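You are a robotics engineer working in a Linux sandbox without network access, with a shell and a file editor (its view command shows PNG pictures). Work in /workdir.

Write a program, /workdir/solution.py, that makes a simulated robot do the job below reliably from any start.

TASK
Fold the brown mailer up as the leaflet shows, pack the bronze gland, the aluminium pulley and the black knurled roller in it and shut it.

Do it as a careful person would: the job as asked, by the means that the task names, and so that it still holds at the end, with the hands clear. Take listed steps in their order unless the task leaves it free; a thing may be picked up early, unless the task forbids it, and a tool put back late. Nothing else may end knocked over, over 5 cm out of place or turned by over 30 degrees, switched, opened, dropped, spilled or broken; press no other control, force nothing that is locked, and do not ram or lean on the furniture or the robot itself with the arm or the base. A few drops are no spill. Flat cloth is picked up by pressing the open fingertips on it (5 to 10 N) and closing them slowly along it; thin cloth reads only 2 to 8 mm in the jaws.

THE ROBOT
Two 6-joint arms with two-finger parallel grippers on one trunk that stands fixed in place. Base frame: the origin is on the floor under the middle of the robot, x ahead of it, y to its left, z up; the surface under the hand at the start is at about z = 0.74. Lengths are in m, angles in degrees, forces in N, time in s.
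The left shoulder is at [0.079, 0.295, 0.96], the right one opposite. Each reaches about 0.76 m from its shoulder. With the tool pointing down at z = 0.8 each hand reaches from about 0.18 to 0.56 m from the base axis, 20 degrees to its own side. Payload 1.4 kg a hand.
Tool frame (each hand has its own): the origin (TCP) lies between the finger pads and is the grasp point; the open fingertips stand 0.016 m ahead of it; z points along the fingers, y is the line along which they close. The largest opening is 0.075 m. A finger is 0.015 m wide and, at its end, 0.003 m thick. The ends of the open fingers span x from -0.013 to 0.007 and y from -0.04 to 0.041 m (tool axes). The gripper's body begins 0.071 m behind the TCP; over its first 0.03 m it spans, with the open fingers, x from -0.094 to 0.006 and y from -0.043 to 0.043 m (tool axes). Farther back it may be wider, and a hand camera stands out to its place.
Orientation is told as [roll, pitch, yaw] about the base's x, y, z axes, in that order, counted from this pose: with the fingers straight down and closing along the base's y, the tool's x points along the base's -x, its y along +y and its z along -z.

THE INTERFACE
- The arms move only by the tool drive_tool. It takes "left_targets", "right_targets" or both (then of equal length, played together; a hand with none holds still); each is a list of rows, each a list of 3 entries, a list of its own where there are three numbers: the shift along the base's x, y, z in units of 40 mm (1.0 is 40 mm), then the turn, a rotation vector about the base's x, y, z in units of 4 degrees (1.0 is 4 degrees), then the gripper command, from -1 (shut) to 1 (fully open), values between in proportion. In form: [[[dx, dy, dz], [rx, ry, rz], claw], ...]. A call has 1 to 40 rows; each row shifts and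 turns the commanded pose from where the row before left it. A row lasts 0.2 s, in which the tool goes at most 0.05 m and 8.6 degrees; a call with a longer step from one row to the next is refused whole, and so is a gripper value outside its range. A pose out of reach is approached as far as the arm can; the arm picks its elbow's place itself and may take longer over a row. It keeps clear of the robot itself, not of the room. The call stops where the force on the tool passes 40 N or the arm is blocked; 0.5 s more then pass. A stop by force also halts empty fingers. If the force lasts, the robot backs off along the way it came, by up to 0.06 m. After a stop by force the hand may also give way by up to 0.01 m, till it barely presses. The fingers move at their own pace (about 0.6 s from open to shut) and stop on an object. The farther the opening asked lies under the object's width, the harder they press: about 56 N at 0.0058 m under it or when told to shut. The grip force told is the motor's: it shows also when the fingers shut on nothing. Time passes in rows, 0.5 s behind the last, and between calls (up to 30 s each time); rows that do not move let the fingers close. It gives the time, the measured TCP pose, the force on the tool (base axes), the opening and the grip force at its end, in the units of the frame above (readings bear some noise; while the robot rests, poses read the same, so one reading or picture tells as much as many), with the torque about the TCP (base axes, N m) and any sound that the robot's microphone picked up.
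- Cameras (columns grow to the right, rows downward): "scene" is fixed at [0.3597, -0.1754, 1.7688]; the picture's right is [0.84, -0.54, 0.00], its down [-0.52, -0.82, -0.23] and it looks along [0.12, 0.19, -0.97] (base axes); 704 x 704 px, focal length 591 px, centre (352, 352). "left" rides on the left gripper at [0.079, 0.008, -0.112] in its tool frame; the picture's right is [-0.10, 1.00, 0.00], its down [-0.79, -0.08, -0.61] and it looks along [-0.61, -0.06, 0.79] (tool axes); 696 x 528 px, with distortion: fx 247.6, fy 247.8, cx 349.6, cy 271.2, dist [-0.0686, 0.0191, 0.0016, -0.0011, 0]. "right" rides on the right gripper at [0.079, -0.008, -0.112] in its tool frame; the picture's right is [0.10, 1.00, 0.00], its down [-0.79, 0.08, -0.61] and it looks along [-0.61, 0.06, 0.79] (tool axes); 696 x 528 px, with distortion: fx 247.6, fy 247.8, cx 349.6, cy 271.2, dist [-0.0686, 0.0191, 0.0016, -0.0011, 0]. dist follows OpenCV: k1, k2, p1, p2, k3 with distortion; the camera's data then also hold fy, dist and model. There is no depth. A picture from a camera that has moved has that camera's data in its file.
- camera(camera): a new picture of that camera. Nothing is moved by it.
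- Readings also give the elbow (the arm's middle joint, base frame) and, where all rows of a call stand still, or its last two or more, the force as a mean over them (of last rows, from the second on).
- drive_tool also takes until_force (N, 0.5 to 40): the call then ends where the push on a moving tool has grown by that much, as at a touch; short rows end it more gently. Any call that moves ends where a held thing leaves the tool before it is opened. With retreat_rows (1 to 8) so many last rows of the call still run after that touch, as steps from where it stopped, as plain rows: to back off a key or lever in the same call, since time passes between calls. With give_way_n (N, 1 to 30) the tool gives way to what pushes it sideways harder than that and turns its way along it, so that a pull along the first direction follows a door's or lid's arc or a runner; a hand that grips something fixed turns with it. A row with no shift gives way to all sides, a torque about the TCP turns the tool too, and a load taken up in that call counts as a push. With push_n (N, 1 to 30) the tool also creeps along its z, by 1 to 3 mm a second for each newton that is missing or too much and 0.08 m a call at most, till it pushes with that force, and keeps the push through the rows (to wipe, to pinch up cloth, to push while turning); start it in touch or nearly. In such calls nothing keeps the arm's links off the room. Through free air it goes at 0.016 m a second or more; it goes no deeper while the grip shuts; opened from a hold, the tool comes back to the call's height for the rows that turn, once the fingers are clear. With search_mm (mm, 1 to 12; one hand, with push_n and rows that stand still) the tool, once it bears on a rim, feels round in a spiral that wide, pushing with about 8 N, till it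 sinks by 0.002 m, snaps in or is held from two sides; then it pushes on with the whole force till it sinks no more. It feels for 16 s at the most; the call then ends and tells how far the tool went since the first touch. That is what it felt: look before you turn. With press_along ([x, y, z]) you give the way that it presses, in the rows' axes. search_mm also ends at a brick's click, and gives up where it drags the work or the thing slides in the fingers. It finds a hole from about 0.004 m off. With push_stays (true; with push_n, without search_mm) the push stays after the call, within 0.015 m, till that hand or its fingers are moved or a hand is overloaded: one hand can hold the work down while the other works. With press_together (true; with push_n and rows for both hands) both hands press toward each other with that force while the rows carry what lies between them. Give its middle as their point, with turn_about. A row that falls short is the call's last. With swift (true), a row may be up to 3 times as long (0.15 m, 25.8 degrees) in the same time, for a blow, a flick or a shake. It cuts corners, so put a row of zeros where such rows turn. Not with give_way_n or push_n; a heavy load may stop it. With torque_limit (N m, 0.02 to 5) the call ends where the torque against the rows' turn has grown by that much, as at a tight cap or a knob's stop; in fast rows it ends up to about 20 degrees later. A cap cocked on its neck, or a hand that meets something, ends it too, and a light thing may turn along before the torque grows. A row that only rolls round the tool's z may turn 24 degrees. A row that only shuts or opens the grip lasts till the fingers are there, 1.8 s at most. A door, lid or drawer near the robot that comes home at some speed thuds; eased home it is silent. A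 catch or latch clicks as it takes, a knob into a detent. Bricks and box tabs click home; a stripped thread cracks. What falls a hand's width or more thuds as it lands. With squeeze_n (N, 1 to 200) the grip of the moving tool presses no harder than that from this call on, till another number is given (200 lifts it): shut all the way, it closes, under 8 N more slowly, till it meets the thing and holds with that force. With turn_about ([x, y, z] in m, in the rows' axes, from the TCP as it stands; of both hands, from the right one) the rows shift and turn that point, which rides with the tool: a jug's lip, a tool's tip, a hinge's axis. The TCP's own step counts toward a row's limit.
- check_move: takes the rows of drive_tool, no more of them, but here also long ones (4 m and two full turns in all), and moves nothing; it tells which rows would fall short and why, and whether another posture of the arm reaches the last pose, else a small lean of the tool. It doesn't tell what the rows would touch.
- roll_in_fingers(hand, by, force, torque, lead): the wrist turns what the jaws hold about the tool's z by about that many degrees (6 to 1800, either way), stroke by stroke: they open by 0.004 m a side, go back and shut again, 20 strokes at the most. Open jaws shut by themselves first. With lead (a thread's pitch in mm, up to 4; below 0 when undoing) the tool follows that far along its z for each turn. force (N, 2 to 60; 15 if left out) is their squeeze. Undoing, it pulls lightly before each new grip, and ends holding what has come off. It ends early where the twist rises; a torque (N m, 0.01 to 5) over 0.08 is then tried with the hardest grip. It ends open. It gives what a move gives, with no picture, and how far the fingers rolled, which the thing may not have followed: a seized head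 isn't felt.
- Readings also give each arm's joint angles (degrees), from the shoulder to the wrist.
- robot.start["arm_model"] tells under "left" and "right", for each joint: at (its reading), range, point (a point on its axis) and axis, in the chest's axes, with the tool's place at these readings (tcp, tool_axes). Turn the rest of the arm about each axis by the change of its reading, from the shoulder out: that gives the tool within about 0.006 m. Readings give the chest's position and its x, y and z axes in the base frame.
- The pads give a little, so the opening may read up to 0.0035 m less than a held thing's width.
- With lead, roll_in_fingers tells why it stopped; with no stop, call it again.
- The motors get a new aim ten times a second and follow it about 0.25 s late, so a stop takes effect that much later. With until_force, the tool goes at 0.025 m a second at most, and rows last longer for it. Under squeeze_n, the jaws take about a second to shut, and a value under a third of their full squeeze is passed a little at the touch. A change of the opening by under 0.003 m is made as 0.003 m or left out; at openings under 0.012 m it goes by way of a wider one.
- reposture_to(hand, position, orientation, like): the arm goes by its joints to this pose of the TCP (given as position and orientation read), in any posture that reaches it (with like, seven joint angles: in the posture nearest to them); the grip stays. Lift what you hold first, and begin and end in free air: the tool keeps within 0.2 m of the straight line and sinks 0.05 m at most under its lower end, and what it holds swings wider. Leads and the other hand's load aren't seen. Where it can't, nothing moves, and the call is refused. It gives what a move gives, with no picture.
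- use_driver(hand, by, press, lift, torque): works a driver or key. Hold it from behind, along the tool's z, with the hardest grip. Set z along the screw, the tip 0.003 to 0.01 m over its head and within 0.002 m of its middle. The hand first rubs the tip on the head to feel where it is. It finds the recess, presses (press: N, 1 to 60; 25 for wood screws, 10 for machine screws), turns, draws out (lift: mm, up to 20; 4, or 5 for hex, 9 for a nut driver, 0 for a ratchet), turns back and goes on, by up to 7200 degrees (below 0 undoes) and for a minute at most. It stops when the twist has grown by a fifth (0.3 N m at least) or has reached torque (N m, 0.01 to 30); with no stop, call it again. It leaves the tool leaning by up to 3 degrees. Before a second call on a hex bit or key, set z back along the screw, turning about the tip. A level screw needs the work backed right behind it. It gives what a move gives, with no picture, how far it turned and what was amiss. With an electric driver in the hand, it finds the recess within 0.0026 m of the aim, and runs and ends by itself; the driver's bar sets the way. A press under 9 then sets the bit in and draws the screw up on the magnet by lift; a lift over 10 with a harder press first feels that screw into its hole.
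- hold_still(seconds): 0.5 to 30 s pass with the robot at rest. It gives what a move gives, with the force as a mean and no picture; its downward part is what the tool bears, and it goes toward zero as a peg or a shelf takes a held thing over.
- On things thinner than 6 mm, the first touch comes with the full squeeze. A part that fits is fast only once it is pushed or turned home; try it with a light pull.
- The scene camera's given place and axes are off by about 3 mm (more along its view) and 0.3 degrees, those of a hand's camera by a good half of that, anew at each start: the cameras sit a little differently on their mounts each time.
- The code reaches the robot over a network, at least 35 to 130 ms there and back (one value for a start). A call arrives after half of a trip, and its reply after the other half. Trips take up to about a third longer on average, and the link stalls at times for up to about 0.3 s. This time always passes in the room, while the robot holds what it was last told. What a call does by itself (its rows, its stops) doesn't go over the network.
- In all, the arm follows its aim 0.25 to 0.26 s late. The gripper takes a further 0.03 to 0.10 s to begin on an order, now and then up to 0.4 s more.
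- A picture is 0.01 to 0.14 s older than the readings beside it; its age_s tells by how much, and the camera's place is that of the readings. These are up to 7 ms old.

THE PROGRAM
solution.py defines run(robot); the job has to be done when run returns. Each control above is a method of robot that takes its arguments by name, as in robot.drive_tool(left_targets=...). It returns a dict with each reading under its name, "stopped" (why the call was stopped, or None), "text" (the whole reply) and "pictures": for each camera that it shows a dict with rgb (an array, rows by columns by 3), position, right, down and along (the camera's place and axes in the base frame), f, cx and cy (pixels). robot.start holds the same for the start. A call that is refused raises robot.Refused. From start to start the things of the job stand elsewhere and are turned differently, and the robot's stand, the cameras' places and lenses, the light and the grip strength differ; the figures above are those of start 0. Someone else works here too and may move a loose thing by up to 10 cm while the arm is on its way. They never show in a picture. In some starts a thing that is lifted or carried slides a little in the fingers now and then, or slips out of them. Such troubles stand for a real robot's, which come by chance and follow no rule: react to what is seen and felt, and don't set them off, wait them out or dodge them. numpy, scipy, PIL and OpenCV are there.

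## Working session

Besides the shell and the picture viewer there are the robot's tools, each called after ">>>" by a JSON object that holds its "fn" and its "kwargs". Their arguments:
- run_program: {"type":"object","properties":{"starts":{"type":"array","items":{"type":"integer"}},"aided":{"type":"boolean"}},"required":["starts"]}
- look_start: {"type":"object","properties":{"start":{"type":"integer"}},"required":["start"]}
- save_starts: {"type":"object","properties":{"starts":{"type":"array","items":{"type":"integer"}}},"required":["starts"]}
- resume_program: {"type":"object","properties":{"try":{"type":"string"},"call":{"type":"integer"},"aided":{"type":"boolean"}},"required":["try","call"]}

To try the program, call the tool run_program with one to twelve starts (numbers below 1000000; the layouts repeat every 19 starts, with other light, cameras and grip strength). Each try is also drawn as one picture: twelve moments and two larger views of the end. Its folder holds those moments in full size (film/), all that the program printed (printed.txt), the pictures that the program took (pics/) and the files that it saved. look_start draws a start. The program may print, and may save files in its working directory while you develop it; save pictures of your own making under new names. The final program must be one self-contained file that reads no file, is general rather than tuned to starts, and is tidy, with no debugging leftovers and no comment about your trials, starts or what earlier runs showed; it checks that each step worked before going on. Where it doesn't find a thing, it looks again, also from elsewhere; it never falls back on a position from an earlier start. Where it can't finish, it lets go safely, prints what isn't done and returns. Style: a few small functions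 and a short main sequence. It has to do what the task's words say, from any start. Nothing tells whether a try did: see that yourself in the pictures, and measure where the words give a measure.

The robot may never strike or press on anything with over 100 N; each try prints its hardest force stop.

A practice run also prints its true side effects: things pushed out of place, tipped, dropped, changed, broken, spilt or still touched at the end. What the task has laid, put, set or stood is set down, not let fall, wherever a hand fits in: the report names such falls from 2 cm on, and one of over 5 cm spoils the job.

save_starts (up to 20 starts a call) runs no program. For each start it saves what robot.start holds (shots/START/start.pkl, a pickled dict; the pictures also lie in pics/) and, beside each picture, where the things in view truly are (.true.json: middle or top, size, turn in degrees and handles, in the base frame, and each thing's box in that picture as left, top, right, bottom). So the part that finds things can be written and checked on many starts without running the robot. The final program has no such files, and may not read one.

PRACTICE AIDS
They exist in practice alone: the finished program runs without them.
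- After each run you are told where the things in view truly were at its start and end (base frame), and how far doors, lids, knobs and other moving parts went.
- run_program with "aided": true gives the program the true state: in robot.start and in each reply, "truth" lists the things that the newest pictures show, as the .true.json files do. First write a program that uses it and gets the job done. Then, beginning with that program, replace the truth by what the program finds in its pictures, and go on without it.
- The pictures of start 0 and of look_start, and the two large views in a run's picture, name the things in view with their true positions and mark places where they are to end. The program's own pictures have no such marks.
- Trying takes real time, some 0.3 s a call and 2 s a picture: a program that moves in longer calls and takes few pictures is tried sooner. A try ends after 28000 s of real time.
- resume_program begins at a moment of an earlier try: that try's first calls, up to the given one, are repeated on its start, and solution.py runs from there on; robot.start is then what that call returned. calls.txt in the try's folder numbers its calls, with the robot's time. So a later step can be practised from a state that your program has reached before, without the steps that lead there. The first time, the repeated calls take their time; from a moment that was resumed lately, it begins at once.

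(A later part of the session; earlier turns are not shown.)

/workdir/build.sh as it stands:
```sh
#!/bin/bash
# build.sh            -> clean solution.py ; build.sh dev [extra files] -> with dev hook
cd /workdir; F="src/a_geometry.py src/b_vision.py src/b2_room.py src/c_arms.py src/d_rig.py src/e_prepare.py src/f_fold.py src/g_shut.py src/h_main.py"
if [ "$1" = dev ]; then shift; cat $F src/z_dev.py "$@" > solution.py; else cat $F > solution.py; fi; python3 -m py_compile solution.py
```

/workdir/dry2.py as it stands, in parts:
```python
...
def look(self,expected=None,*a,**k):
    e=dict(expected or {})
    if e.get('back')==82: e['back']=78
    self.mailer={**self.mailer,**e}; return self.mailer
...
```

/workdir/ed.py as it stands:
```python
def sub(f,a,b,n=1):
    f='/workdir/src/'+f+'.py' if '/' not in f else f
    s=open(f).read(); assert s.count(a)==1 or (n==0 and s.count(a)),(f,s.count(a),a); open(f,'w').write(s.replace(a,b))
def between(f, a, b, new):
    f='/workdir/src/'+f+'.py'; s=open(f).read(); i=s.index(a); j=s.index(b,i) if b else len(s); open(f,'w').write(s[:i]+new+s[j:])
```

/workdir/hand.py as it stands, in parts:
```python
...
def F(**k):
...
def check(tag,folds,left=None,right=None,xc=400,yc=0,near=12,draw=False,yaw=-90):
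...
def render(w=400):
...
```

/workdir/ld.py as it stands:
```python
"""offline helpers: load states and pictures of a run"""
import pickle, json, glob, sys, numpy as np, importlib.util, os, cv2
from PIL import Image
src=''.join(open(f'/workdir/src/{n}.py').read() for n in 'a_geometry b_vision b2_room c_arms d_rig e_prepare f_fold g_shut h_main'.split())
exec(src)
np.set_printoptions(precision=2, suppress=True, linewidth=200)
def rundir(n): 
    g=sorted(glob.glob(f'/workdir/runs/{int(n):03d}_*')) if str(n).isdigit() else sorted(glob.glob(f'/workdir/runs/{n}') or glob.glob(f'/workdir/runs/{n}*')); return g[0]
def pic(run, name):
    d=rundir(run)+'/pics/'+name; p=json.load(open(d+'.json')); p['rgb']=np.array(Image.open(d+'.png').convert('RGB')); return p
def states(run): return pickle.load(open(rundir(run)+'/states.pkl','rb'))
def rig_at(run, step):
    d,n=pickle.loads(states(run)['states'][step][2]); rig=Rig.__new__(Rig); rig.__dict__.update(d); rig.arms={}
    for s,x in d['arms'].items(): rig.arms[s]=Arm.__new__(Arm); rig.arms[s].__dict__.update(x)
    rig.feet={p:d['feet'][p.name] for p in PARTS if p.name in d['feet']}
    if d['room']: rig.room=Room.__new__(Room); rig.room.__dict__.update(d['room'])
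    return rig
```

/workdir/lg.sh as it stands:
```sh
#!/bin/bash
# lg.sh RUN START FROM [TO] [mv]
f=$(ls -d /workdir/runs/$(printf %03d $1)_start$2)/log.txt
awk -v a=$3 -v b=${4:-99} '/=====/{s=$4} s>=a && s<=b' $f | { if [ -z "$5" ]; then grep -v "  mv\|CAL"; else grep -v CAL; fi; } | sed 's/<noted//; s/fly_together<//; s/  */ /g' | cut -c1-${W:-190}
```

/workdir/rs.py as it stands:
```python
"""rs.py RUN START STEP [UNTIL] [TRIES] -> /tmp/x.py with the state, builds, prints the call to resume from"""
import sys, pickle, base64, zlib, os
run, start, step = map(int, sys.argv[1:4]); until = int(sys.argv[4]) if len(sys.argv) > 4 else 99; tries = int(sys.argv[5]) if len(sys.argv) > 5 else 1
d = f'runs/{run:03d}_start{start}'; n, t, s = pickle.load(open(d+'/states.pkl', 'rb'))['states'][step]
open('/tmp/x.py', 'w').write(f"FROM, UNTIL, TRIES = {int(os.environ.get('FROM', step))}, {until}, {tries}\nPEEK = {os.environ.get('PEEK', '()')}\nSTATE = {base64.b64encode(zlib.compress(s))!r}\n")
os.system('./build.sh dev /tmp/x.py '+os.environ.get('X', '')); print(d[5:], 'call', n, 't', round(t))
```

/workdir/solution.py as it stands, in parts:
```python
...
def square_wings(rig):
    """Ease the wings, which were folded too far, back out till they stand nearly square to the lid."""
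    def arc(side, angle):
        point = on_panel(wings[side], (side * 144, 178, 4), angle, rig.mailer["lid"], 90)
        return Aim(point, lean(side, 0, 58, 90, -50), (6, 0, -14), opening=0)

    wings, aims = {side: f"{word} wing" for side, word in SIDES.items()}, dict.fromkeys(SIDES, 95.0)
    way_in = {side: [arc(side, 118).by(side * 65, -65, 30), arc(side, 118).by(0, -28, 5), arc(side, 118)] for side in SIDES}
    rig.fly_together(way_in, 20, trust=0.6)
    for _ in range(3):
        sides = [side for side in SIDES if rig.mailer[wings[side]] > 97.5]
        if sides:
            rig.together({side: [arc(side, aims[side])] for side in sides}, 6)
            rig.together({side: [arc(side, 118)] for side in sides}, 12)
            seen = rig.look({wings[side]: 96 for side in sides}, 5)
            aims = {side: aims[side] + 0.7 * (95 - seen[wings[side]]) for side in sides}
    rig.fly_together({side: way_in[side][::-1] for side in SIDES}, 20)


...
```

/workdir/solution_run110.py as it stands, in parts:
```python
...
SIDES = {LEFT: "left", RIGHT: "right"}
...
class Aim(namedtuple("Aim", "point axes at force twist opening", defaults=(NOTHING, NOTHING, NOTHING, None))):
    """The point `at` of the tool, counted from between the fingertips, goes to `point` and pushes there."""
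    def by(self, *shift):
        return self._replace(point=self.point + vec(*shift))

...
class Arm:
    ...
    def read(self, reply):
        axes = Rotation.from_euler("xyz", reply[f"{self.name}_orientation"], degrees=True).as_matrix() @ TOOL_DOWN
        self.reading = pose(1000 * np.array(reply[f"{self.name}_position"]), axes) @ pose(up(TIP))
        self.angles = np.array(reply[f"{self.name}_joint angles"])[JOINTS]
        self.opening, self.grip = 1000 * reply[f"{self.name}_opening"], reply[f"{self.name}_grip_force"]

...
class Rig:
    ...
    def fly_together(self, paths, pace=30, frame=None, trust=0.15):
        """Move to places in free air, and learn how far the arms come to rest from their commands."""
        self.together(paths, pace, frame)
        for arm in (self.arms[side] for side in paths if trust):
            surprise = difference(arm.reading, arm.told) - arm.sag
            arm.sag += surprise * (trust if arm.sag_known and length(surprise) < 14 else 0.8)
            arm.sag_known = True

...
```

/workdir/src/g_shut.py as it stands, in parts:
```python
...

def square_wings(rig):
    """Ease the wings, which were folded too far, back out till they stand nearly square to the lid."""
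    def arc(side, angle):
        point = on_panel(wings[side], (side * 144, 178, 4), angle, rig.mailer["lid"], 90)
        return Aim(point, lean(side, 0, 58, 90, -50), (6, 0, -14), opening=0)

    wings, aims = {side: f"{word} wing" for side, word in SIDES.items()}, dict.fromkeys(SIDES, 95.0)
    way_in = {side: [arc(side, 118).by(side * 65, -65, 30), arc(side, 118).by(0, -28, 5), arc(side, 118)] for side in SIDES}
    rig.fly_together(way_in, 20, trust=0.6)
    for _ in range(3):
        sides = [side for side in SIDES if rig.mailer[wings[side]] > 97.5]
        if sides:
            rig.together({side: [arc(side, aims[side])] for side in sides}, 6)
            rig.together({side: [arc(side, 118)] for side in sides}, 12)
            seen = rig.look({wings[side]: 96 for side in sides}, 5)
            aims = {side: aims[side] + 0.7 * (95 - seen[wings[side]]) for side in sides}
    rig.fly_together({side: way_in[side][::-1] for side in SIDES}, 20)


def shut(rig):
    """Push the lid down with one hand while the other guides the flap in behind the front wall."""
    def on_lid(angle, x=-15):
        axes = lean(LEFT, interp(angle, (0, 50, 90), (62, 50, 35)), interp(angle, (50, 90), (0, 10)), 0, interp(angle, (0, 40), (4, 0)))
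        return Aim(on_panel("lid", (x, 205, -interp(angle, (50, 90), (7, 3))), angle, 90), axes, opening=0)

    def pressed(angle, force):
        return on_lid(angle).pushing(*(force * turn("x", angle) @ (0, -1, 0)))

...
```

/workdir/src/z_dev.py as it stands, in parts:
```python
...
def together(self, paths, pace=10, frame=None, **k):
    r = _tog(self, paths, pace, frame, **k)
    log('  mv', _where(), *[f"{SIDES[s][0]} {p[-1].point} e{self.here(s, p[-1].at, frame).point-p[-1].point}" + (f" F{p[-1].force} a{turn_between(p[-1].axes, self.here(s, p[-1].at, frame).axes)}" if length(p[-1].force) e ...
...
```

View /workdir/runs/115_start310/film.png

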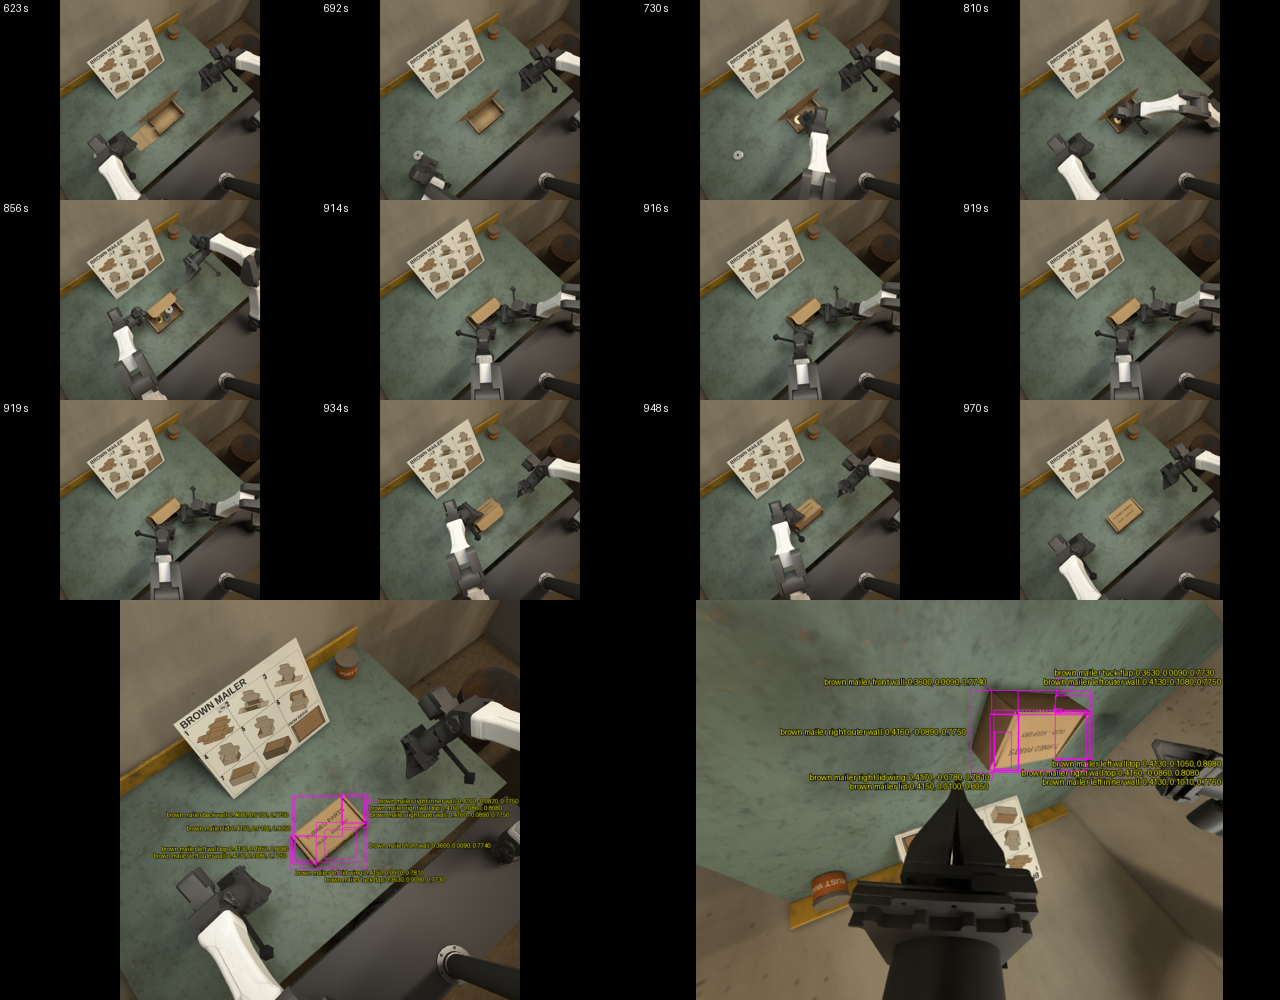

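```bash
cd /workdir && cat /tmp/w1.py; sed -n 1,80p hand.py; ls runs/115_start310/pics | head -30
```

```text
import sys; sys.path.insert(0,'/workdir')
import hand as H
ns={}; exec(open('/workdir/ld.py').read(),ns)
lean,on_panel,vec,np=ns['lean'],ns['on_panel'],ns['vec'],ns['np']
f=H.F(F=90,B=90,e=90,o=90,t=90,i=90,L=24,Fl=75,w=96)
for back,swing,Y,depth in ((62,-45,178,14),(55,-45,178,14),(50,-45,178,14),(50,-40,176,14),(58,-55,178,16),(45,-40,176,14)):
  for xc,lid,fl in ((405,24,75),(392,28,82)):
    f=H.F(F=90,B=90,e=90,o=90,t=90,i=90,L=lid,Fl=fl,w=96)
    P={}
    for side,w in ((-1,'left'),(1,'right')):
        R=lean(side,0,back,90,-swing) if 0 else ns['turn']('z',-side*swing)@lean(side,0,back,90)
        p=on_panel(f'{w} wing',(side*144,Y,1.5),96,lid,90)-R@vec(6,0,-depth)
        P[w]=(p,R,0)
    H.check(f'{back} {swing} {Y} lid{lid} {P["right"][0].round()} z{P["right"][1][:,2].round(2)}',f,right=P['right'],xc=xc,draw=(back,swing,xc)==(62,-20,405))
    if xc==405: H.check('   both',f,left=P['left'],right=P['right'],xc=xc,near=-9)
H.render(520)
from geo import *
from cal import ARM
from scipy.spatial import ConvexHull
np.set_printoptions(precision=0,suppress=True,linewidth=200)
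JOINTS=[0,1,3,4,5,6]
def down(yaw=0,lean=0,toward=0): return turn('z',toward)@turn('y',-lean)@turn('z',-toward)@turn('z',yaw)@TOOL_DOWN
def rotvec(R): return Rotation.from_matrix(R).as_rotvec(degrees=True)
def box(x0,x1,y0,y1,z0,z1): return np.array([(x,y,z) for x in(x0,x1) for y in(y0,y1) for z in(z0,z1)],float)
def cyl(c,axis,r,h0,h1,n=10):
    axis=np.array(axis,float); axis=axis/np.linalg.norm(axis); u=np.cross(axis,[.3,.5,.8]); u/=np.linalg.norm(u); v=np.cross(axis,u)
    return np.array([np.array(c)+h*axis+r*(np.cos(a)*u+np.sin(a)*v) for h in(h0,h1) for a in np.arange(n)*2*np.pi/n])
FZ=[(16,-6,5,2),(0,-18,6,5),(-20,-42,6,10),(-40,-70,6,20),(-55,-90,6,30),(-71,-92,6,30)]
def hand_parts(opening):
    "convex parts in the TCP frame"
    g=opening/2; P={}
    for s in(-1,1):
        for i,(a,b) in enumerate(zip(FZ,FZ[1:])):
            P[f'f{i}{"-+"[s>0]}']=np.array([(x,s*(g+y),z) for z,x0,x1,t in(a,b) for x in(x0,x1) for y in(0,t)],float)
    P['body']=box(-94,6,-45,45,-101,-71); P['motor']=cyl((-44,0,0),(0,0,-1),29,101,200)
    c=np.array([79,0,-112.]); al=np.array([-.61,0,.79]); dn=np.array([-.79,0,-.61])
    P['cam']=np.array([c+a*al+b*dn+[0,y,0] for a in(0,-20) for b in(-11,11) for y in(-20,20)])
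    P['stick']=box(-20,75,-10,10,-126,-118)
    return P
def ik(h,T,q=None):
    m=ARM[h]; q=np.array(m['at'] if q is None else q,float)
    for i in range(60):
        P,A,F=joint_axes(m,q); F=F@pose((0,0,TIP)); J=np.r_[np.cross(np.radians(A),F[:3,3]-P).T,3*A.T][:,JOINTS]
        e=np.r_[T[:3,3]-F[:3,3],3*rotvec(T[:3,:3]@F[:3,:3].T)]
        if np.abs(e).max()<0.2: break
        dq=np.linalg.solve(J.T@J+1e-2*np.eye(6),J.T@e); q[JOINTS]+=dq*min(1,15/np.abs(dq).max())
        q=np.clip(q,*np.array(m['range']).T)
    return q,np.abs(e).max()
def arm_parts(h,M,p,R,opening=0):
    T=M@pose(p,R); q,e=ik(h,T); P,A,F=joint_axes(ARM[h],q); I=np.linalg.inv(M)
    parts={n:place(pose(p,R)@pose((0,0,-TIP)),v) for n,v in hand_parts(opening).items()}
    if e<1:
        L=np.linalg.norm(P[4]-P[3])
        for n,v in dict(drum=cyl(P[5],A[5],34,-5,47),j4=cyl(P[4],A[4],34,-35,35),fore=cyl(P[3],P[4]-P[3],30,0,L),upper=cyl(P[1],P[3]-P[1],35,0,264)).items(): parts[n]=place(I,v)
    lim=np.array(ARM[h]['range']); marg=np.minimum(q-lim[:,0],lim[:,1]-q)[JOINTS]
    return parts,q[JOINTS],e,marg.min()
def outline_pts(o,step=5):
    o=np.array(o,float); lo,hi=o.min(0),o.max(0)
    G=[(x,y) for x in np.arange(lo[0],hi[0],step) for y in np.arange(lo[1],hi[1],step) if cv2.pointPolygonTest(np.float32(o),(x,y),False)>0]
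    for a,b in zip(o,np.roll(o,-1,0)): G+=list(np.linspace(a,b,int(np.linalg.norm(b-a)/2)+2))
    return np.c_[np.array(G),np.zeros(len(G))]
PTS={n:outline_pts(v[3]) for n,v in PANELS.items()}
def sd(hull,pts): E=ConvexHull(hull).equations; return (pts@E[:,:3].T+E[:,3]).max(1).min()
def dense(v):
    i,j=np.triu_indices(len(v),1); return np.vstack([v]+[v[i]*t+v[j]*(1-t) for t in(.25,.5,.75)])
def F(**k):
    "F=front B=back L=lid Fl=flap; e,o,t,i,w with optional l/r prefix"
    full={'e':['front ear','back ear'],'fe':['front ear'],'be':['back ear'],'o':['outer'],'t':['top'],'i':['inner'],'w':['wing']}; out={}
    for n,a in k.items():
        if n in('F','B','L','Fl'): out[dict(F='front',B='back',L='lid',Fl='flap')[n]]=a; continue
        sides=['left','right']
        if n not in full: sides=[dict(l='left',r='right')[n[0]]]; n=n[1:]
        for s in sides:
            for w in full[n]: out[f'{s} {w}']=a
    return out
SCENES=[]
def check(tag,folds,left=None,right=None,xc=400,yc=0,near=12,draw=False,yaw=-90):
    M=pose((xc,yc,740),turn('z',yaw)); PP=panel_poses(folds); pts={n:place(PP[n],PTS[n]) for n in PANELS}; out=[]; A={}
    plate=place(np.linalg.inv(M),box(-100,178,-450,450,800,890)); trunk=place(np.linalg.inv(M),box(-100,150,-200,200,890,1200))
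    for h,w in(('left',left),('right',right)):
        if w is None: continue
        parts,q,e,marg=arm_parts(h,M,*w); A[h]=parts; s=f'{h[0].upper()}:'+(f' UNREACH {e:.0f} {q}' if e>1 else f' lim{marg:.0f}{q}' if marg<10 else '')
        for n,P in pts.items():
            d,k=min((sd(v,P)-1.5,k) for k,v in parts.items())
            if d<near: s+=f' {"".join(x[0] for x in n.split()) if " " in n else n}/{k}={d:.0f}'
        d,k=min((v[:,2].min(),k) for k,v in parts.items() if k[:2] not in('f0','f1'))
        if d<near: s+=f' table/{k}={d:.0f}'
        d,k=min((min(sd(plate,dense(v)),sd(trunk,dense(v))),k) for k,v in parts.items() if k!='upper')
        if d<25: s+=f' plate/{k}={d:.0f}'
        out.append(s)
    if len(A)==2:
        d,k=min((min(sd(v,dense(u)),sd(u,dense(v))),a+'-'+b) for a,v in A['left'].items() for b,u in A['right'].items() if np.linalg.norm(v.mean(0)-u.mean(0))<220) if any(np.linalg.norm(v.mean(0)-u.mean(0))<220 for v in A['left'].values() for u in A['right'].values()) else (99,'')
        if d<20: out.append(f'hands {k}={d:.0f}')
    print(tag,' | '.join(out))
    if draw: SCENES.append((tag,PP,A))
def render(w=400):
681_right.json
681_right.png
683_scene.json
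683_scene.png
684_left.json
684_left.png
685_right.json
685_right.png
687_scene.json
687_scene.png
688_left.json
688_left.png
689_right.json
689_right.png
691_scene.json
691_scene.png
692_left.json
692_left.png
693_right.json
693_right.png
695_scene.json
695_scene.png
696_left.json
696_left.png
697_right.json
697_right.png
698_scene.json
698_scene.png
699_left.json
699_left.png
```

```bash
cd /workdir && ls runs/115_start310/pics | tr '\n' ' '; python3 - <<'E'
from PIL import Image
import glob
fs=sorted(glob.glob('/workdir/runs/115_start310/pics/*.png'))
sel=[f for f in fs if any(k in f for k in ('684_left','685_right','688_left','689_right','692_left','693_right'))]
im=Image.new('RGB',(696*2,528*3))
for i,f in enumerate(sel): im.paste(Image.open(f).convert('RGB'),((i%2)*696,(i//2)*528))
im.resize((1100,1252)).save('/workdir/v/a.png')
E
```

```text
681_right.json 681_right.png 683_scene.json 683_scene.png 684_left.json 684_left.png 685_right.json 685_right.png 687_scene.json 687_scene.png 688_left.json 688_left.png 689_right.json 689_right.png 691_scene.json 691_scene.png 692_left.json 692_left.png 693_right.json 693_right.png 695_scene.json 695_scene.png 696_left.json 696_left.png 697_right.json 697_right.png 698_scene.json 698_scene.png 699_left.json 699_left.png 700_right.json 700_right.png 702_scene.json 702_scene.png 703_left.json 703_left.png 704_right.json 704_right.png 711_scene.json 711_scene.png 712_left.json 712_left.png 713_right.json 713_right.png 723_scene.json 723_scene.png 724_left.json 724_left.png 725_right.json 725_right.png 731_scene.json 731_scene.png 732_left.json 732_left.png 733_right.json 733_right.png 
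```

View /workdir/v/a.png

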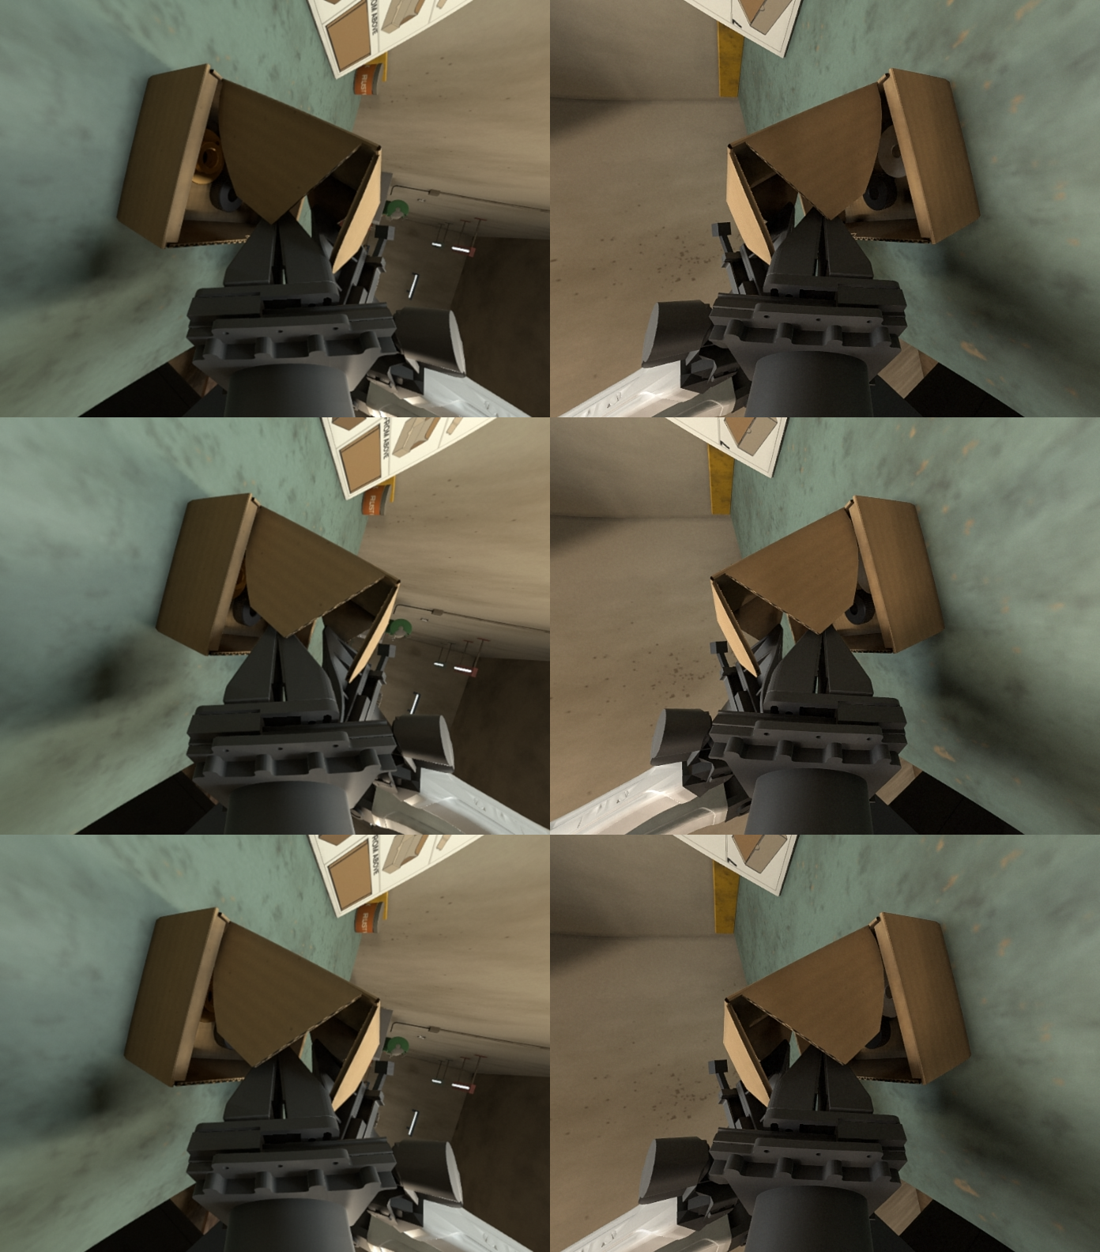

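```bash
cd /workdir && PEEK="(19,)" python3 rs.py 113 310 19 20 1 && sed -i 's/dict.fromkeys(SIDES, 95.0)/dict.fromkeys(SIDES, 83.0)/' solution.py && grep -n "fromkeys(SIDES, 8" solution.py
```

```text
113_start310 call 624 t 910
1672:    wings, aims = {side: f"{word} wing" for side, word in SIDES.items()}, dict.fromkeys(SIDES, 83.0)
```

>>> {"fn": "resume_program", "kwargs": {"try": "113_start310", "call": 624, "aided": true}}

```text
start 310: the program ran to its end; ended at 971 s after 52 calls; force stops 0; side effects: none; picture: runs/116_start310/film.png
truly, at the start (base frame, m): brown mailer middle [0.525, 0.049, 0.741], turned 106.0 degrees; bronze gland middle [0.621, 0.323, 0.748], turned -28.0 degrees; brown mailer inside top [0.521, 0.048, 0.743], turned 106.0 degrees; aluminium pulley middle [0.325, 0.307, 0.748], turned -28.0 degrees; black knurled roller middle [0.372, -0.167, 0.748], turned 91.0 degrees; brown mailer tuck flap middle [0.281, -0.022, 0.741], turned to -0.0 degrees (shut 90.0, open 0.0); brown mailer left lid wing middle [0.39, -0.106, 0.741], turned to 0.0 degrees (shut 90.0, open 0.0); brown mailer lid middle [0.359, 0.001, 0.741], turned to -0.0 degrees (shut 90.0, open 0.0); brown mailer right back ear middle [0.409, 0.139, 0.741], turned to 0.0 degrees (shut 90.0, open 0.0); brown mailer right lid wing middle [0.328, 0.108, 0.741], turned to 0.0 degrees (shut 90.0, open 0.0); brown mailer right inner wall middle [0.468, 0.244, 0.741], turned to 0.0 degrees (shut 90.0, open 0.0); brown mailer right wall top middle [0.478, 0.21, 0.741], turned to 0.0 degrees (shut 90.0, open 0.0); brown mailer right outer wall middle [0.488, 0.175, 0.741], turned to -0.0 degrees (shut 90.0, open 0.0); brown mailer left back ear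 middle [0.476, -0.089, 0.741], turned to 0.0 degrees (shut 90.0, open 0.0); brown mailer back wall middle [0.441, 0.025, 0.741], turned to -0.0 degrees (shut 90.0, open 0.0); brown mailer right front ear middle [0.574, 0.187, 0.741], turned to -0.0 degrees (shut 90.0, open 0.0)
truly, at the end (base frame, m): brown mailer left wall top middle [0.413, 0.104, 0.808], turned to 80.3 degrees (shut 90.0, open 0.0); brown mailer right wall top middle [0.418, -0.086, 0.808], turned to 90.0 degrees (shut 90.0, open 0.0); brown mailer left outer wall middle [0.413, 0.108, 0.775], turned to 89.7 degrees (shut 90.0, open 0.0); brown mailer left inner wall middle [0.413, 0.101, 0.776], turned to 99.0 degrees (shut 90.0, open 0.0); brown mailer left lid wing middle [0.415, 0.097, 0.781], turned to 89.1 degrees (shut 90.0, open 0.0); brown mailer right outer wall middle [0.418, -0.089, 0.775], turned to 89.6 degrees (shut 90.0, open 0.0); brown mailer right lid wing middle [0.419, -0.078, 0.781], turned to 89.1 degrees (shut 90.0, open 0.0); brown mailer right inner wall middle [0.418, -0.082, 0.775], turned to 89.3 degrees (shut 90.0, open 0.0); brown mailer lid middle [0.416, 0.009, 0.805], turned to 91.4 degrees (shut 90.0, open 0.0); brown mailer front wall middle [0.361, 0.008, 0.774], turned to 89.2 degrees (shut 90.0, open 0.0); brown mailer tuck flap middle [0.364, 0.008, 0.773], turned to 88.2 degrees (shut 90.0, open 0.0); brown mailer back wall middle [0.469, 0.011, 0.775], turned to 91.1 degrees (shut 90.0, open 0.0)
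truly, parts that move: brown mailer tuck flap turns from 90 (shut) to 0 (open) degrees: -0 at the start, -0 to 121 on the way, 88.2 at the end; brown mailer left lid wing turns from 90 (shut) to 0 (open) degrees: 0 at the start, 0 to 103.4 on the way, 89.1 at the end; brown mailer lid turns from 90 (shut) to 0 (open) degrees: -0 at the start, -0 to 91.4 on the way, 91.4 at the end; brown mailer right back ear turns from 90 (shut) to 0 (open) degrees: 0 at the start, 0 to 89.5 on the way, 89.5 at the end; brown mailer right lid wing turns from 90 (shut) to 0 (open) degrees: 0 at the start, 0 to 103.5 on the way, 89.1 at the end; brown mailer right inner wall turns from 90 (shut) to 0 (open) degrees: 0 at the start, 0 to 89.3 on the way, 89.3 at the end; brown mailer right wall top turns from 90 (shut) to 0 (open) degrees: 0 at the start, 0 to 90.1 on the way, 90 at the end; brown mailer right outer wall turns from 90 (shut) to 0 (open) degrees: -0 at the start, -0 to 89.6 on the way, 89.6 at the end
ALL DONE
t 970
```

```bash
cd /workdir && ./lg.sh 116 310 19 20 mv | cut -c1-230 | grep -v "sweep"
```

```text
[624 t0] ===== 19 set the wings square 
[628 t914] mv square_wings l [-56.7 -10.6 106.8] e[1.5 0.3 4.3] r [ 56.7 -10.6 106.8] e[-1.2 0.8 6. ] || [414. 10. -89.] t0 F=90 B=90 Lid=20 Fl=78 lt=80 li=99 lw=103 rt=90 ri=89 rw=102
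[632 t916] mv square_wings l [-90. -18.7 104. ] e[ 6.5 -1.8 -1.2] r [ 90. -18.7 104. ] e[-4.3 -0.7 0. ] || [414. 10. -89.] t0 F=90 Lid=22 Fl=78 lt=80 li=99 lw=83 rt=90 ri=89 rw=80
[636 t918] mv square_wings l [-56.7 -10.6 106.8] e[-0.5 1.6 1.8] r [ 56.7 -10.6 106.8] e[0.4 1.7 0.8] || [415. 10. -89.] t0 F=90 B=89 Lid=22 Fl=78 lt=80 li=99 lw=84 rt=90 ri=89 rw=84
[643 t920] LOOK square_wings [414.1 3.9 -89.4] [-0.9 -6.1 -0.4] sh0.90 F=88(90) B=90 Lid=22 Fl=78 lw=93(84) rt=80(90) ri=99(89) rw=88(84) 
[647 t922] mv square_wings l [-121.7 -75.6 136.8] e[ 1.6 2.3 -1.2] r [121.7 -75.6 136.8] e[-2.1 4. 1.1] || [415. 10. -89.] t0 F=90 B=89 Lid=22 Fl=78 lt=80 li=99 lw=84 rt=90 ri=89 rw=84
[647 t922] ===== 20 shut the lid 
[648 t929] mv shut l [-15. 46.4 152.4] e[-2.8 2.6 -1.2] r [180. -60. 150.] e[-1.3 2.1 -0.4] 
[656 t934] LOOK shut [415.7 3.7 -89.4] [ 0.7 -6.3 -0.4] sh0.96 F=89 B=92 Lid=47 Fl=78 lw=92(88) rt=80(90) rw=88 
[657 t938] mv move<shut r [ 20. -67.8 121.7] e[-0.2 1.9 -0.8] 
[662 t942] mv shut r [ 20. -44.6 89.1] e[-0. 6.9 4.4] F[0. 3. 0.] a[ 1.1 0.1 -0.7] l [-15. -10.9 122.8] e[0.3 1.6 1.5] F[ 0. -1.2 -1.6] a[-0.2 -0.7 0.3] 
[663 t944] mv move<shut l [-15. -22.9 104.2] e[2.6 8.9 8.3] F[ 0. -0.9 -2.3] a[ 1.9 -1.9 0.6] 
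[664 t947] mv fly r [180. -60. 150.] e[ 1.4 -1.1 0.3] 
[668 t948] LOOK shut [417.1 3.6 -88.8] [ 2.1 -5.4 -0.8] sh0.94 F=90 B=92 Lid=59 Fl=107 lw=94(88) rt=80(90) ri=99(89) rw=88 
[669 t952] mv move<shut l [-15. -31. 70.5] e[-3.2 0.6 -6.4] F[ 0. -0. -12.] a[-0.1 0.5 0.4] 
[671 t961] mv fly l [-30. -31. 130.5] e[ 0.9 -1.1 -3.8] 
[672 t964] mv stand_by l [-235. -20. 160.] e[ 0.8 -2. -2.4] r [235. -20. 160.] e[-1.8 0.7 0.3] 
[676 t970] LOOK is_shut<shut [417.6 3.1 -88.5] [ 2.6 -5.9 -0.5] sh0.97 F=88 B=92 Lid=91 Fl=89 lw=94(89) rt=80(90) ri=99(89) rw=88 
[676 t970] END 
```

```bash
cd /workdir && cat > /tmp/w2.py <<'E'
import sys; sys.path.insert(0,'/workdir')
import hand as H
ns={}; exec(open('/workdir/ld.py').read(),ns)
lean,on_panel,vec,np=ns['lean'],ns['on_panel'],ns['vec'],ns['np']
for ang in (135,128,122,118,112,106,100,95):
  for w in (103,):
    f=H.F(F=90,B=90,e=90,o=90,t=90,i=90,L=20,Fl=78,w=w)
    P={}
    for side,word in ((-1,'left'),(1,'right')):
        R=lean(side,0,58,90,-50)
        p=on_panel(f'{word} wing',(side*144,178,4),ang,20,90)-R@vec(6,0,-14)
        P[word]=(p,R,0)
    H.check(f'{ang} w{w} {P["right"][0].round()} z{P["right"][1][:,2].round(2)}',f,left=P['left'],right=P['right'],xc=410,near=14,draw=ang in(128,))
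H.render(520)
E
python3 /tmp/w2.py; sed -n 80,110p hand.py
```

```text
135 w103 [ 31.   2. 102.] z[-0.65  0.55 -0.53] L: flap/f4+=-9 lw/f2-=-0 plate/fore=-4 | R: flap/f4-=-9 rw/f2+=-0 plate/fore=-5 | hands f3+-f4-=10
128 w103 [ 36.  -3. 100.] z[-0.65  0.55 -0.53] L: flap/f4+=-5 lw/f2-=0 plate/fore=-5 | R: flap/f4-=-5 rw/f2+=0 plate/fore=-5 | hands f3+-f4-=17
122 w103 [40. -6. 99.] z[-0.65  0.55 -0.53] L: flap/f3+=-3 lw/f2+=-0 plate/fore=-5 | R: flap/f3-=-3 rw/f2+=-0 plate/fore=-5
118 w103 [44. -8. 98.] z[-0.65  0.55 -0.53] L: flap/f3+=-0 lw/f2+=-1 plate/fore=-5 | R: flap/f3-=-0 rw/f2-=-1 plate/fore=-4
112 w103 [ 49. -11.  97.] z[-0.65  0.55 -0.53] L: flap/f3+=5 lw/f2+=-2 plate/fore=-3 | R: flap/f3-=5 rw/f2-=-2 plate/fore=-2
106 w103 [ 54. -13.  96.] z[-0.65  0.55 -0.53] L: flap/f4+=10 lw/f1+=-3 plate/fore=-3 | R: flap/f4-=10 rw/f1-=-3 plate/fore=-1
100 w103 [ 60. -15.  96.] z[-0.65  0.55 -0.53] L: lw/f1+=-3 plate/fore=0 | R: rw/f1-=-3 plate/fore=-1
95 w103 [ 65. -16.  95.] z[-0.65  0.55 -0.53] L: lw/f0+=-3 plate/fore=2 | R: rw/f0-=-3 plate/fore=2
def render(w=400):
    rows=[]
    for tag,PP,A in SCENES:
        ims=[]
        for ax,c in[(((1,0,0),(0,0,-1)),(0,0,140)),(((0,1,0),(0,0,-1)),(0,0,140)),(((1,0,0),(0,-1,0)),(0,20,0))]:
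            im=np.full((int(w*.75),w,3),255,np.uint8); f=lambda P:np.round(((P-c)@np.array(ax).T*w/520+[w/2,w*.375])*16).astype(np.int32)
            for n,v in PANELS.items(): cv2.polylines(im,[f(place(PP[n],np.c_[np.array(v[3],float),np.zeros(len(v[3]))]))],True,(30,90,160),1,cv2.LINE_AA,4)
            for h,parts in A.items():
                for k,v in parts.items():
                    if k!='upper': cv2.polylines(im,[cv2.convexHull(f(v))],True,(200,60,0) if h=='left' else (0,140,0),1,cv2.LINE_AA,4)
            cv2.putText(im,tag,(3,12),0,.4,(0,0,0)); ims.append(im)
        rows.append(np.hstack(ims))
    cv2.imwrite('/workdir/v/a.png',np.vstack(rows))
def hand(side,out=0,fwd=0,yaw=0,swing=0):
    "side -1 left/+1 right; yaw 0: default (closing along X), 90: body side inward (closing along Y); out: hand leans outward; fwd: hand leans toward robot; swing: about Z, + = fingers point toward lid"
    return turn('z',-side*swing)@turn('x',fwd)@turn('y',side*out)@turn('z',90+side*yaw)@TOOL_DOWN
def arcp(r,a): return r*np.cos(np.radians(a)),1.5+r*np.sin(np.radians(a))
```

```bash
cd /workdir && python3 - <<'E'
from ed import *
src=open('src/g_shut.py').read()
a=src.index('def square_wings'); b=src.index('def shut(rig)')
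new='''def square_wings(rig):
    """Ease the wings, which were folded too far, back out against the side walls."""
    def arc(side, angle):
        point = on_panel(wings[side], (side * 144, 178, 4), angle, rig.mailer["lid"], 90)
        return Aim(point, lean(side, 0, 58, 90, -50), (6, 0, -14), opening=0)

    wings = {side: f"{word} wing" for side, word in SIDES.items()}
    way_in = {side: [arc(side, 118).by(side * 65, -65, 30), arc(side, 118).by(0, -28, 5), arc(side, 118)] for side in SIDES}
    rig.fly_together(way_in, 20, trust=0.6)
    for angle in (97, 89):
        rig.together({side: [arc(side, angle)] for side in SIDES}, 6)
        rig.together({side: [arc(side, 118)] for side in SIDES}, 12)
        seen = rig.look(dict.fromkeys(wings.values(), 92), 5)
        if all(seen[name] < 97 for name in wings.values()):
            break
    rig.fly_together({side: way_in[side][::-1] for side in SIDES}, 20)


'''
open('src/g_shut.py','w').write(src[:a]+new+src[b:])
E
echo "UNTIL, TRIES = 99, 3" > /tmp/x.py; ./build.sh dev /tmp/x.py; timeout 550 python3 dry2.py 3 2>&1 | tail -5
```

```text
call 442  play:700<square_wings:1676  l keepout=-6@4/4 j4  r keepout=-6@4/4 j4
call 443  play:700<square_wings:1677  l keepout=-2@1/2 j4  r keepout=-2@1/2 j4
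call 444  play:700<square_wings:1681  l keepout=-32@4/7 j4  r keepout=-33@4/7 j4  l J3=0@7/7  r J3=0@7/7
call 445  play:700<shut:1697  l J3=3@1/27  r J3=2@1/27  l keepout=-15@1/27 j4  r keepout=-17@1/27 j4
dry ok 2 459 calls 829 s
```

```bash
cd /workdir && cat > /tmp/w2.py <<'E'
import sys; sys.path.insert(0,'/workdir')
import hand as H
ns={}; exec(open('/workdir/ld.py').read(),ns)
lean,on_panel,vec,np=ns['lean'],ns['on_panel'],ns['vec'],ns['np']
f=H.F(F=90,B=90,e=90,o=90,t=90,i=90,L=20,Fl=78,w=103)
for xc in (400,):
 for off in ((65,-65,30),(75,-45,40),(90,-40,40),(70,-35,25)):
  for t in (0,.25,.5,.75,1):
    P={}
    for side,word in ((-1,'left'),(1,'right')):
        R=lean(side,0,58,90,-50)
        o=(1-t)*vec(side*off[0],off[1],off[2])+t*vec(0,-28,5)
        p=on_panel(f'{word} wing',(side*144,178,4),118,20,90)-R@vec(6,0,-14)+o
        P[word]=(p,R,0)
    H.check(f'{off} {t} {P["right"][0].round()}',f,right=P['right'],xc=xc,near=20)
E
python3 /tmp/w2.py; grep -n "keepout" dry2.py | head; grep -n "def play" -A45 src/d_rig.py
```

```text
(65, -65, 30) 0 [109. -73. 128.] R: lim3[ 37.15  -9.98 172.48 -39.84  79.12 -96.89] plate/j4=-6
(65, -65, 30) 0.25 [ 93. -64. 122.] R: lim6[ 39.43  -2.15 169.5  -44.9   81.04 -95.64] plate/j4=-11
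(65, -65, 30) 0.5 [ 76. -55. 116.] R: lim9[ 41.32   4.38 166.12 -48.2   82.64 -94.62] rw/f0-=16 plate/j4=-13
(65, -65, 30) 0.75 [ 60. -46. 109.] R: rw/f1+=17 plate/j4=-16
(65, -65, 30) 1 [ 44. -36. 103.] R: flap/f3-=14 plate/j4=-13
(75, -45, 40) 0 [119. -53. 138.] R: lim6[  30.7   -11.43  168.97  -34.03   73.71 -100.51] plate/j4=4
(75, -45, 40) 0.25 [100. -49. 129.] R: lim8[ 34.86  -3.85 167.17 -40.41  77.2  -98.15] plate/j4=-3
(75, -45, 40) 0.5 [ 81. -45. 121.] R: rw/f0-=13 plate/j4=-9
(75, -45, 40) 0.75 [ 63. -41. 112.] R: rw/f1-=12 plate/j4=-14
(75, -45, 40) 1 [ 44. -36. 103.] R: flap/f3-=14 plate/j4=-13
(90, -40, 40) 0 [134. -48. 138.] R: lim6[  25.61  -12.43  169.28  -32.43   69.46 -103.45] plate/j4=12
(90, -40, 40) 0.25 [111. -45. 129.] R: lim7[  31.42   -4.73  167.7   -39.57   74.31 -100.1 ] plate/j4=3
(90, -40, 40) 0.5 [ 89. -42. 121.] R: lim10[ 36.37   2.5  165.29 -45.05  78.46 -97.32] rw/f0+=16 plate/j4=-6
(90, -40, 40) 0.75 [ 66. -39. 112.] R: rw/f0-=9 plate/j4=-12
(90, -40, 40) 1 [ 44. -36. 103.] R: flap/f3-=14 plate/j4=-13
(70, -35, 25) 0 [114. -43. 123.] R: lim7[  30.46   -1.97  168.11  -42.59   73.51 -100.65] plate/j4=4
(70, -35, 25) 0.25 [ 96. -42. 118.] R: lim9[ 34.52   2.73 166.23 -46.    76.91 -98.35] rw/f0+=20 plate/j4=-3
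(70, -35, 25) 0.5 [ 79. -40. 113.] R: rw/f0-=9 plate/j4=-8
(70, -35, 25) 0.75 [ 61. -38. 108.] R: rw/f1+=11 plate/j4=-13
(70, -35, 25) 1 [ 44. -36. 103.] R: flap/f3-=14 plate/j4=-13
47:    def play(self, rows, **options):
48-        """Play rows of poses in one call, keeping track of the commands. Returns the row it ended in, if that was early."""
49-        before = {side: (arm.told, arm.reading) for side, arm in self.arms.items()}
50-        targets = {side: [] for side in rows[0]}
51-        for row in rows:
52-            for side, (goal, opening) in row.items():
53-                arm = self.arms[side]
54-                step = difference(arm.told @ TIP_TO_TCP, goal @ TIP_TO_TCP).round(4)
55-                targets[side].append([list(step[:3] / 40), list(step[3:] / 4), float(2 * opening / FULL_OPENING - 1)])
56-                arm.told, arm.told_opening = goal, opening
57-        reply = self.call("drive_tool", **{f"{SIDES[side]}_targets": targets[side] for side in targets}, **options)
58-        if reply["stopped"]:
59-            for side, arm in self.arms.items():
60-                arm.told = arm.reading if length(difference(before[side][0], arm.told)) > 0.1 else before[side][1]
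61-                arm.sag_known = False
62-            require("held thing left" in reply["stopped"], reply["stopped"])
63-            return int(re.search(r"row (\d+)", reply["stopped"])[1])
64-        short = re.search(r"(left|right) hand out of reach.*?row (\d+)", reply["text"])
65-        if short:
66-            for side, (goal, _) in rows[int(short[2]) - 1].items():
67-                arm = self.arms[side]
68-                arm.told = nudged(arm.reading, arm.sag) if arm.name == short[1] and not arm.loaded else goal
69-            return int(short[2])
70-
71-    def drive(self, rows, **options):
72-        """Drive along rows of poses. After a harmless stop or a row out of reach, the hands take up their way again."""
73-        held = {side: (arm.told, arm.told_opening) for side, arm in self.arms.items()}
74-        while rows:
75-            ended = self.play(rows[:40], **options)
76-            if not ended:
77-                rows = rows[40:]
78-            while ended:
79-                goal, rows = rows[min(ended, len(rows) - 1)], rows[ended + 1:]
80-                start = {side: arm.told for side, arm in self.arms.items()}
81-                ended = self.play(in_rows(start, [{**held, **goal}], 15)[:40]) and min(len(rows), 1)
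82-
83-    def together(self, paths, pace=10, frame=None, **options):
84-        """Move hands through lists of aims, in step. The pace is in mm a row."""
85-        keys = [{} for _ in range(max(map(len, paths.values())))]
86-        for side, aims in paths.items():
87-            arm = self.arms[side]
88-            angles, opening = arm.angles, arm.told_opening
89-            for number, key in enumerate(keys):
90-                aim = aims[min(number, len(aims) - 1)]
91-                goal, angles = arm.order(aim, frame_of(self.mailer) if frame is None else frame, angles)
92-                opening = opening if aim.opening is None else aim.opening
```

```bash
cd /workdir && python3 - <<'E'
from ed import *
sub('g_shut','by(side * 65, -65, 30)','by(side * 75, -48, 38)')
E
echo "UNTIL, TRIES = 99, 3" > /tmp/x.py; ./build.sh dev /tmp/x.py; python3 -c "import ast;ast.parse(open('solution.py').read())"; tail -3 solution.py
```

```text
    else: print('ALL DONE')
    log('END'); print('t', round(_S['t']))
UNTIL, TRIES = 99, 3
```

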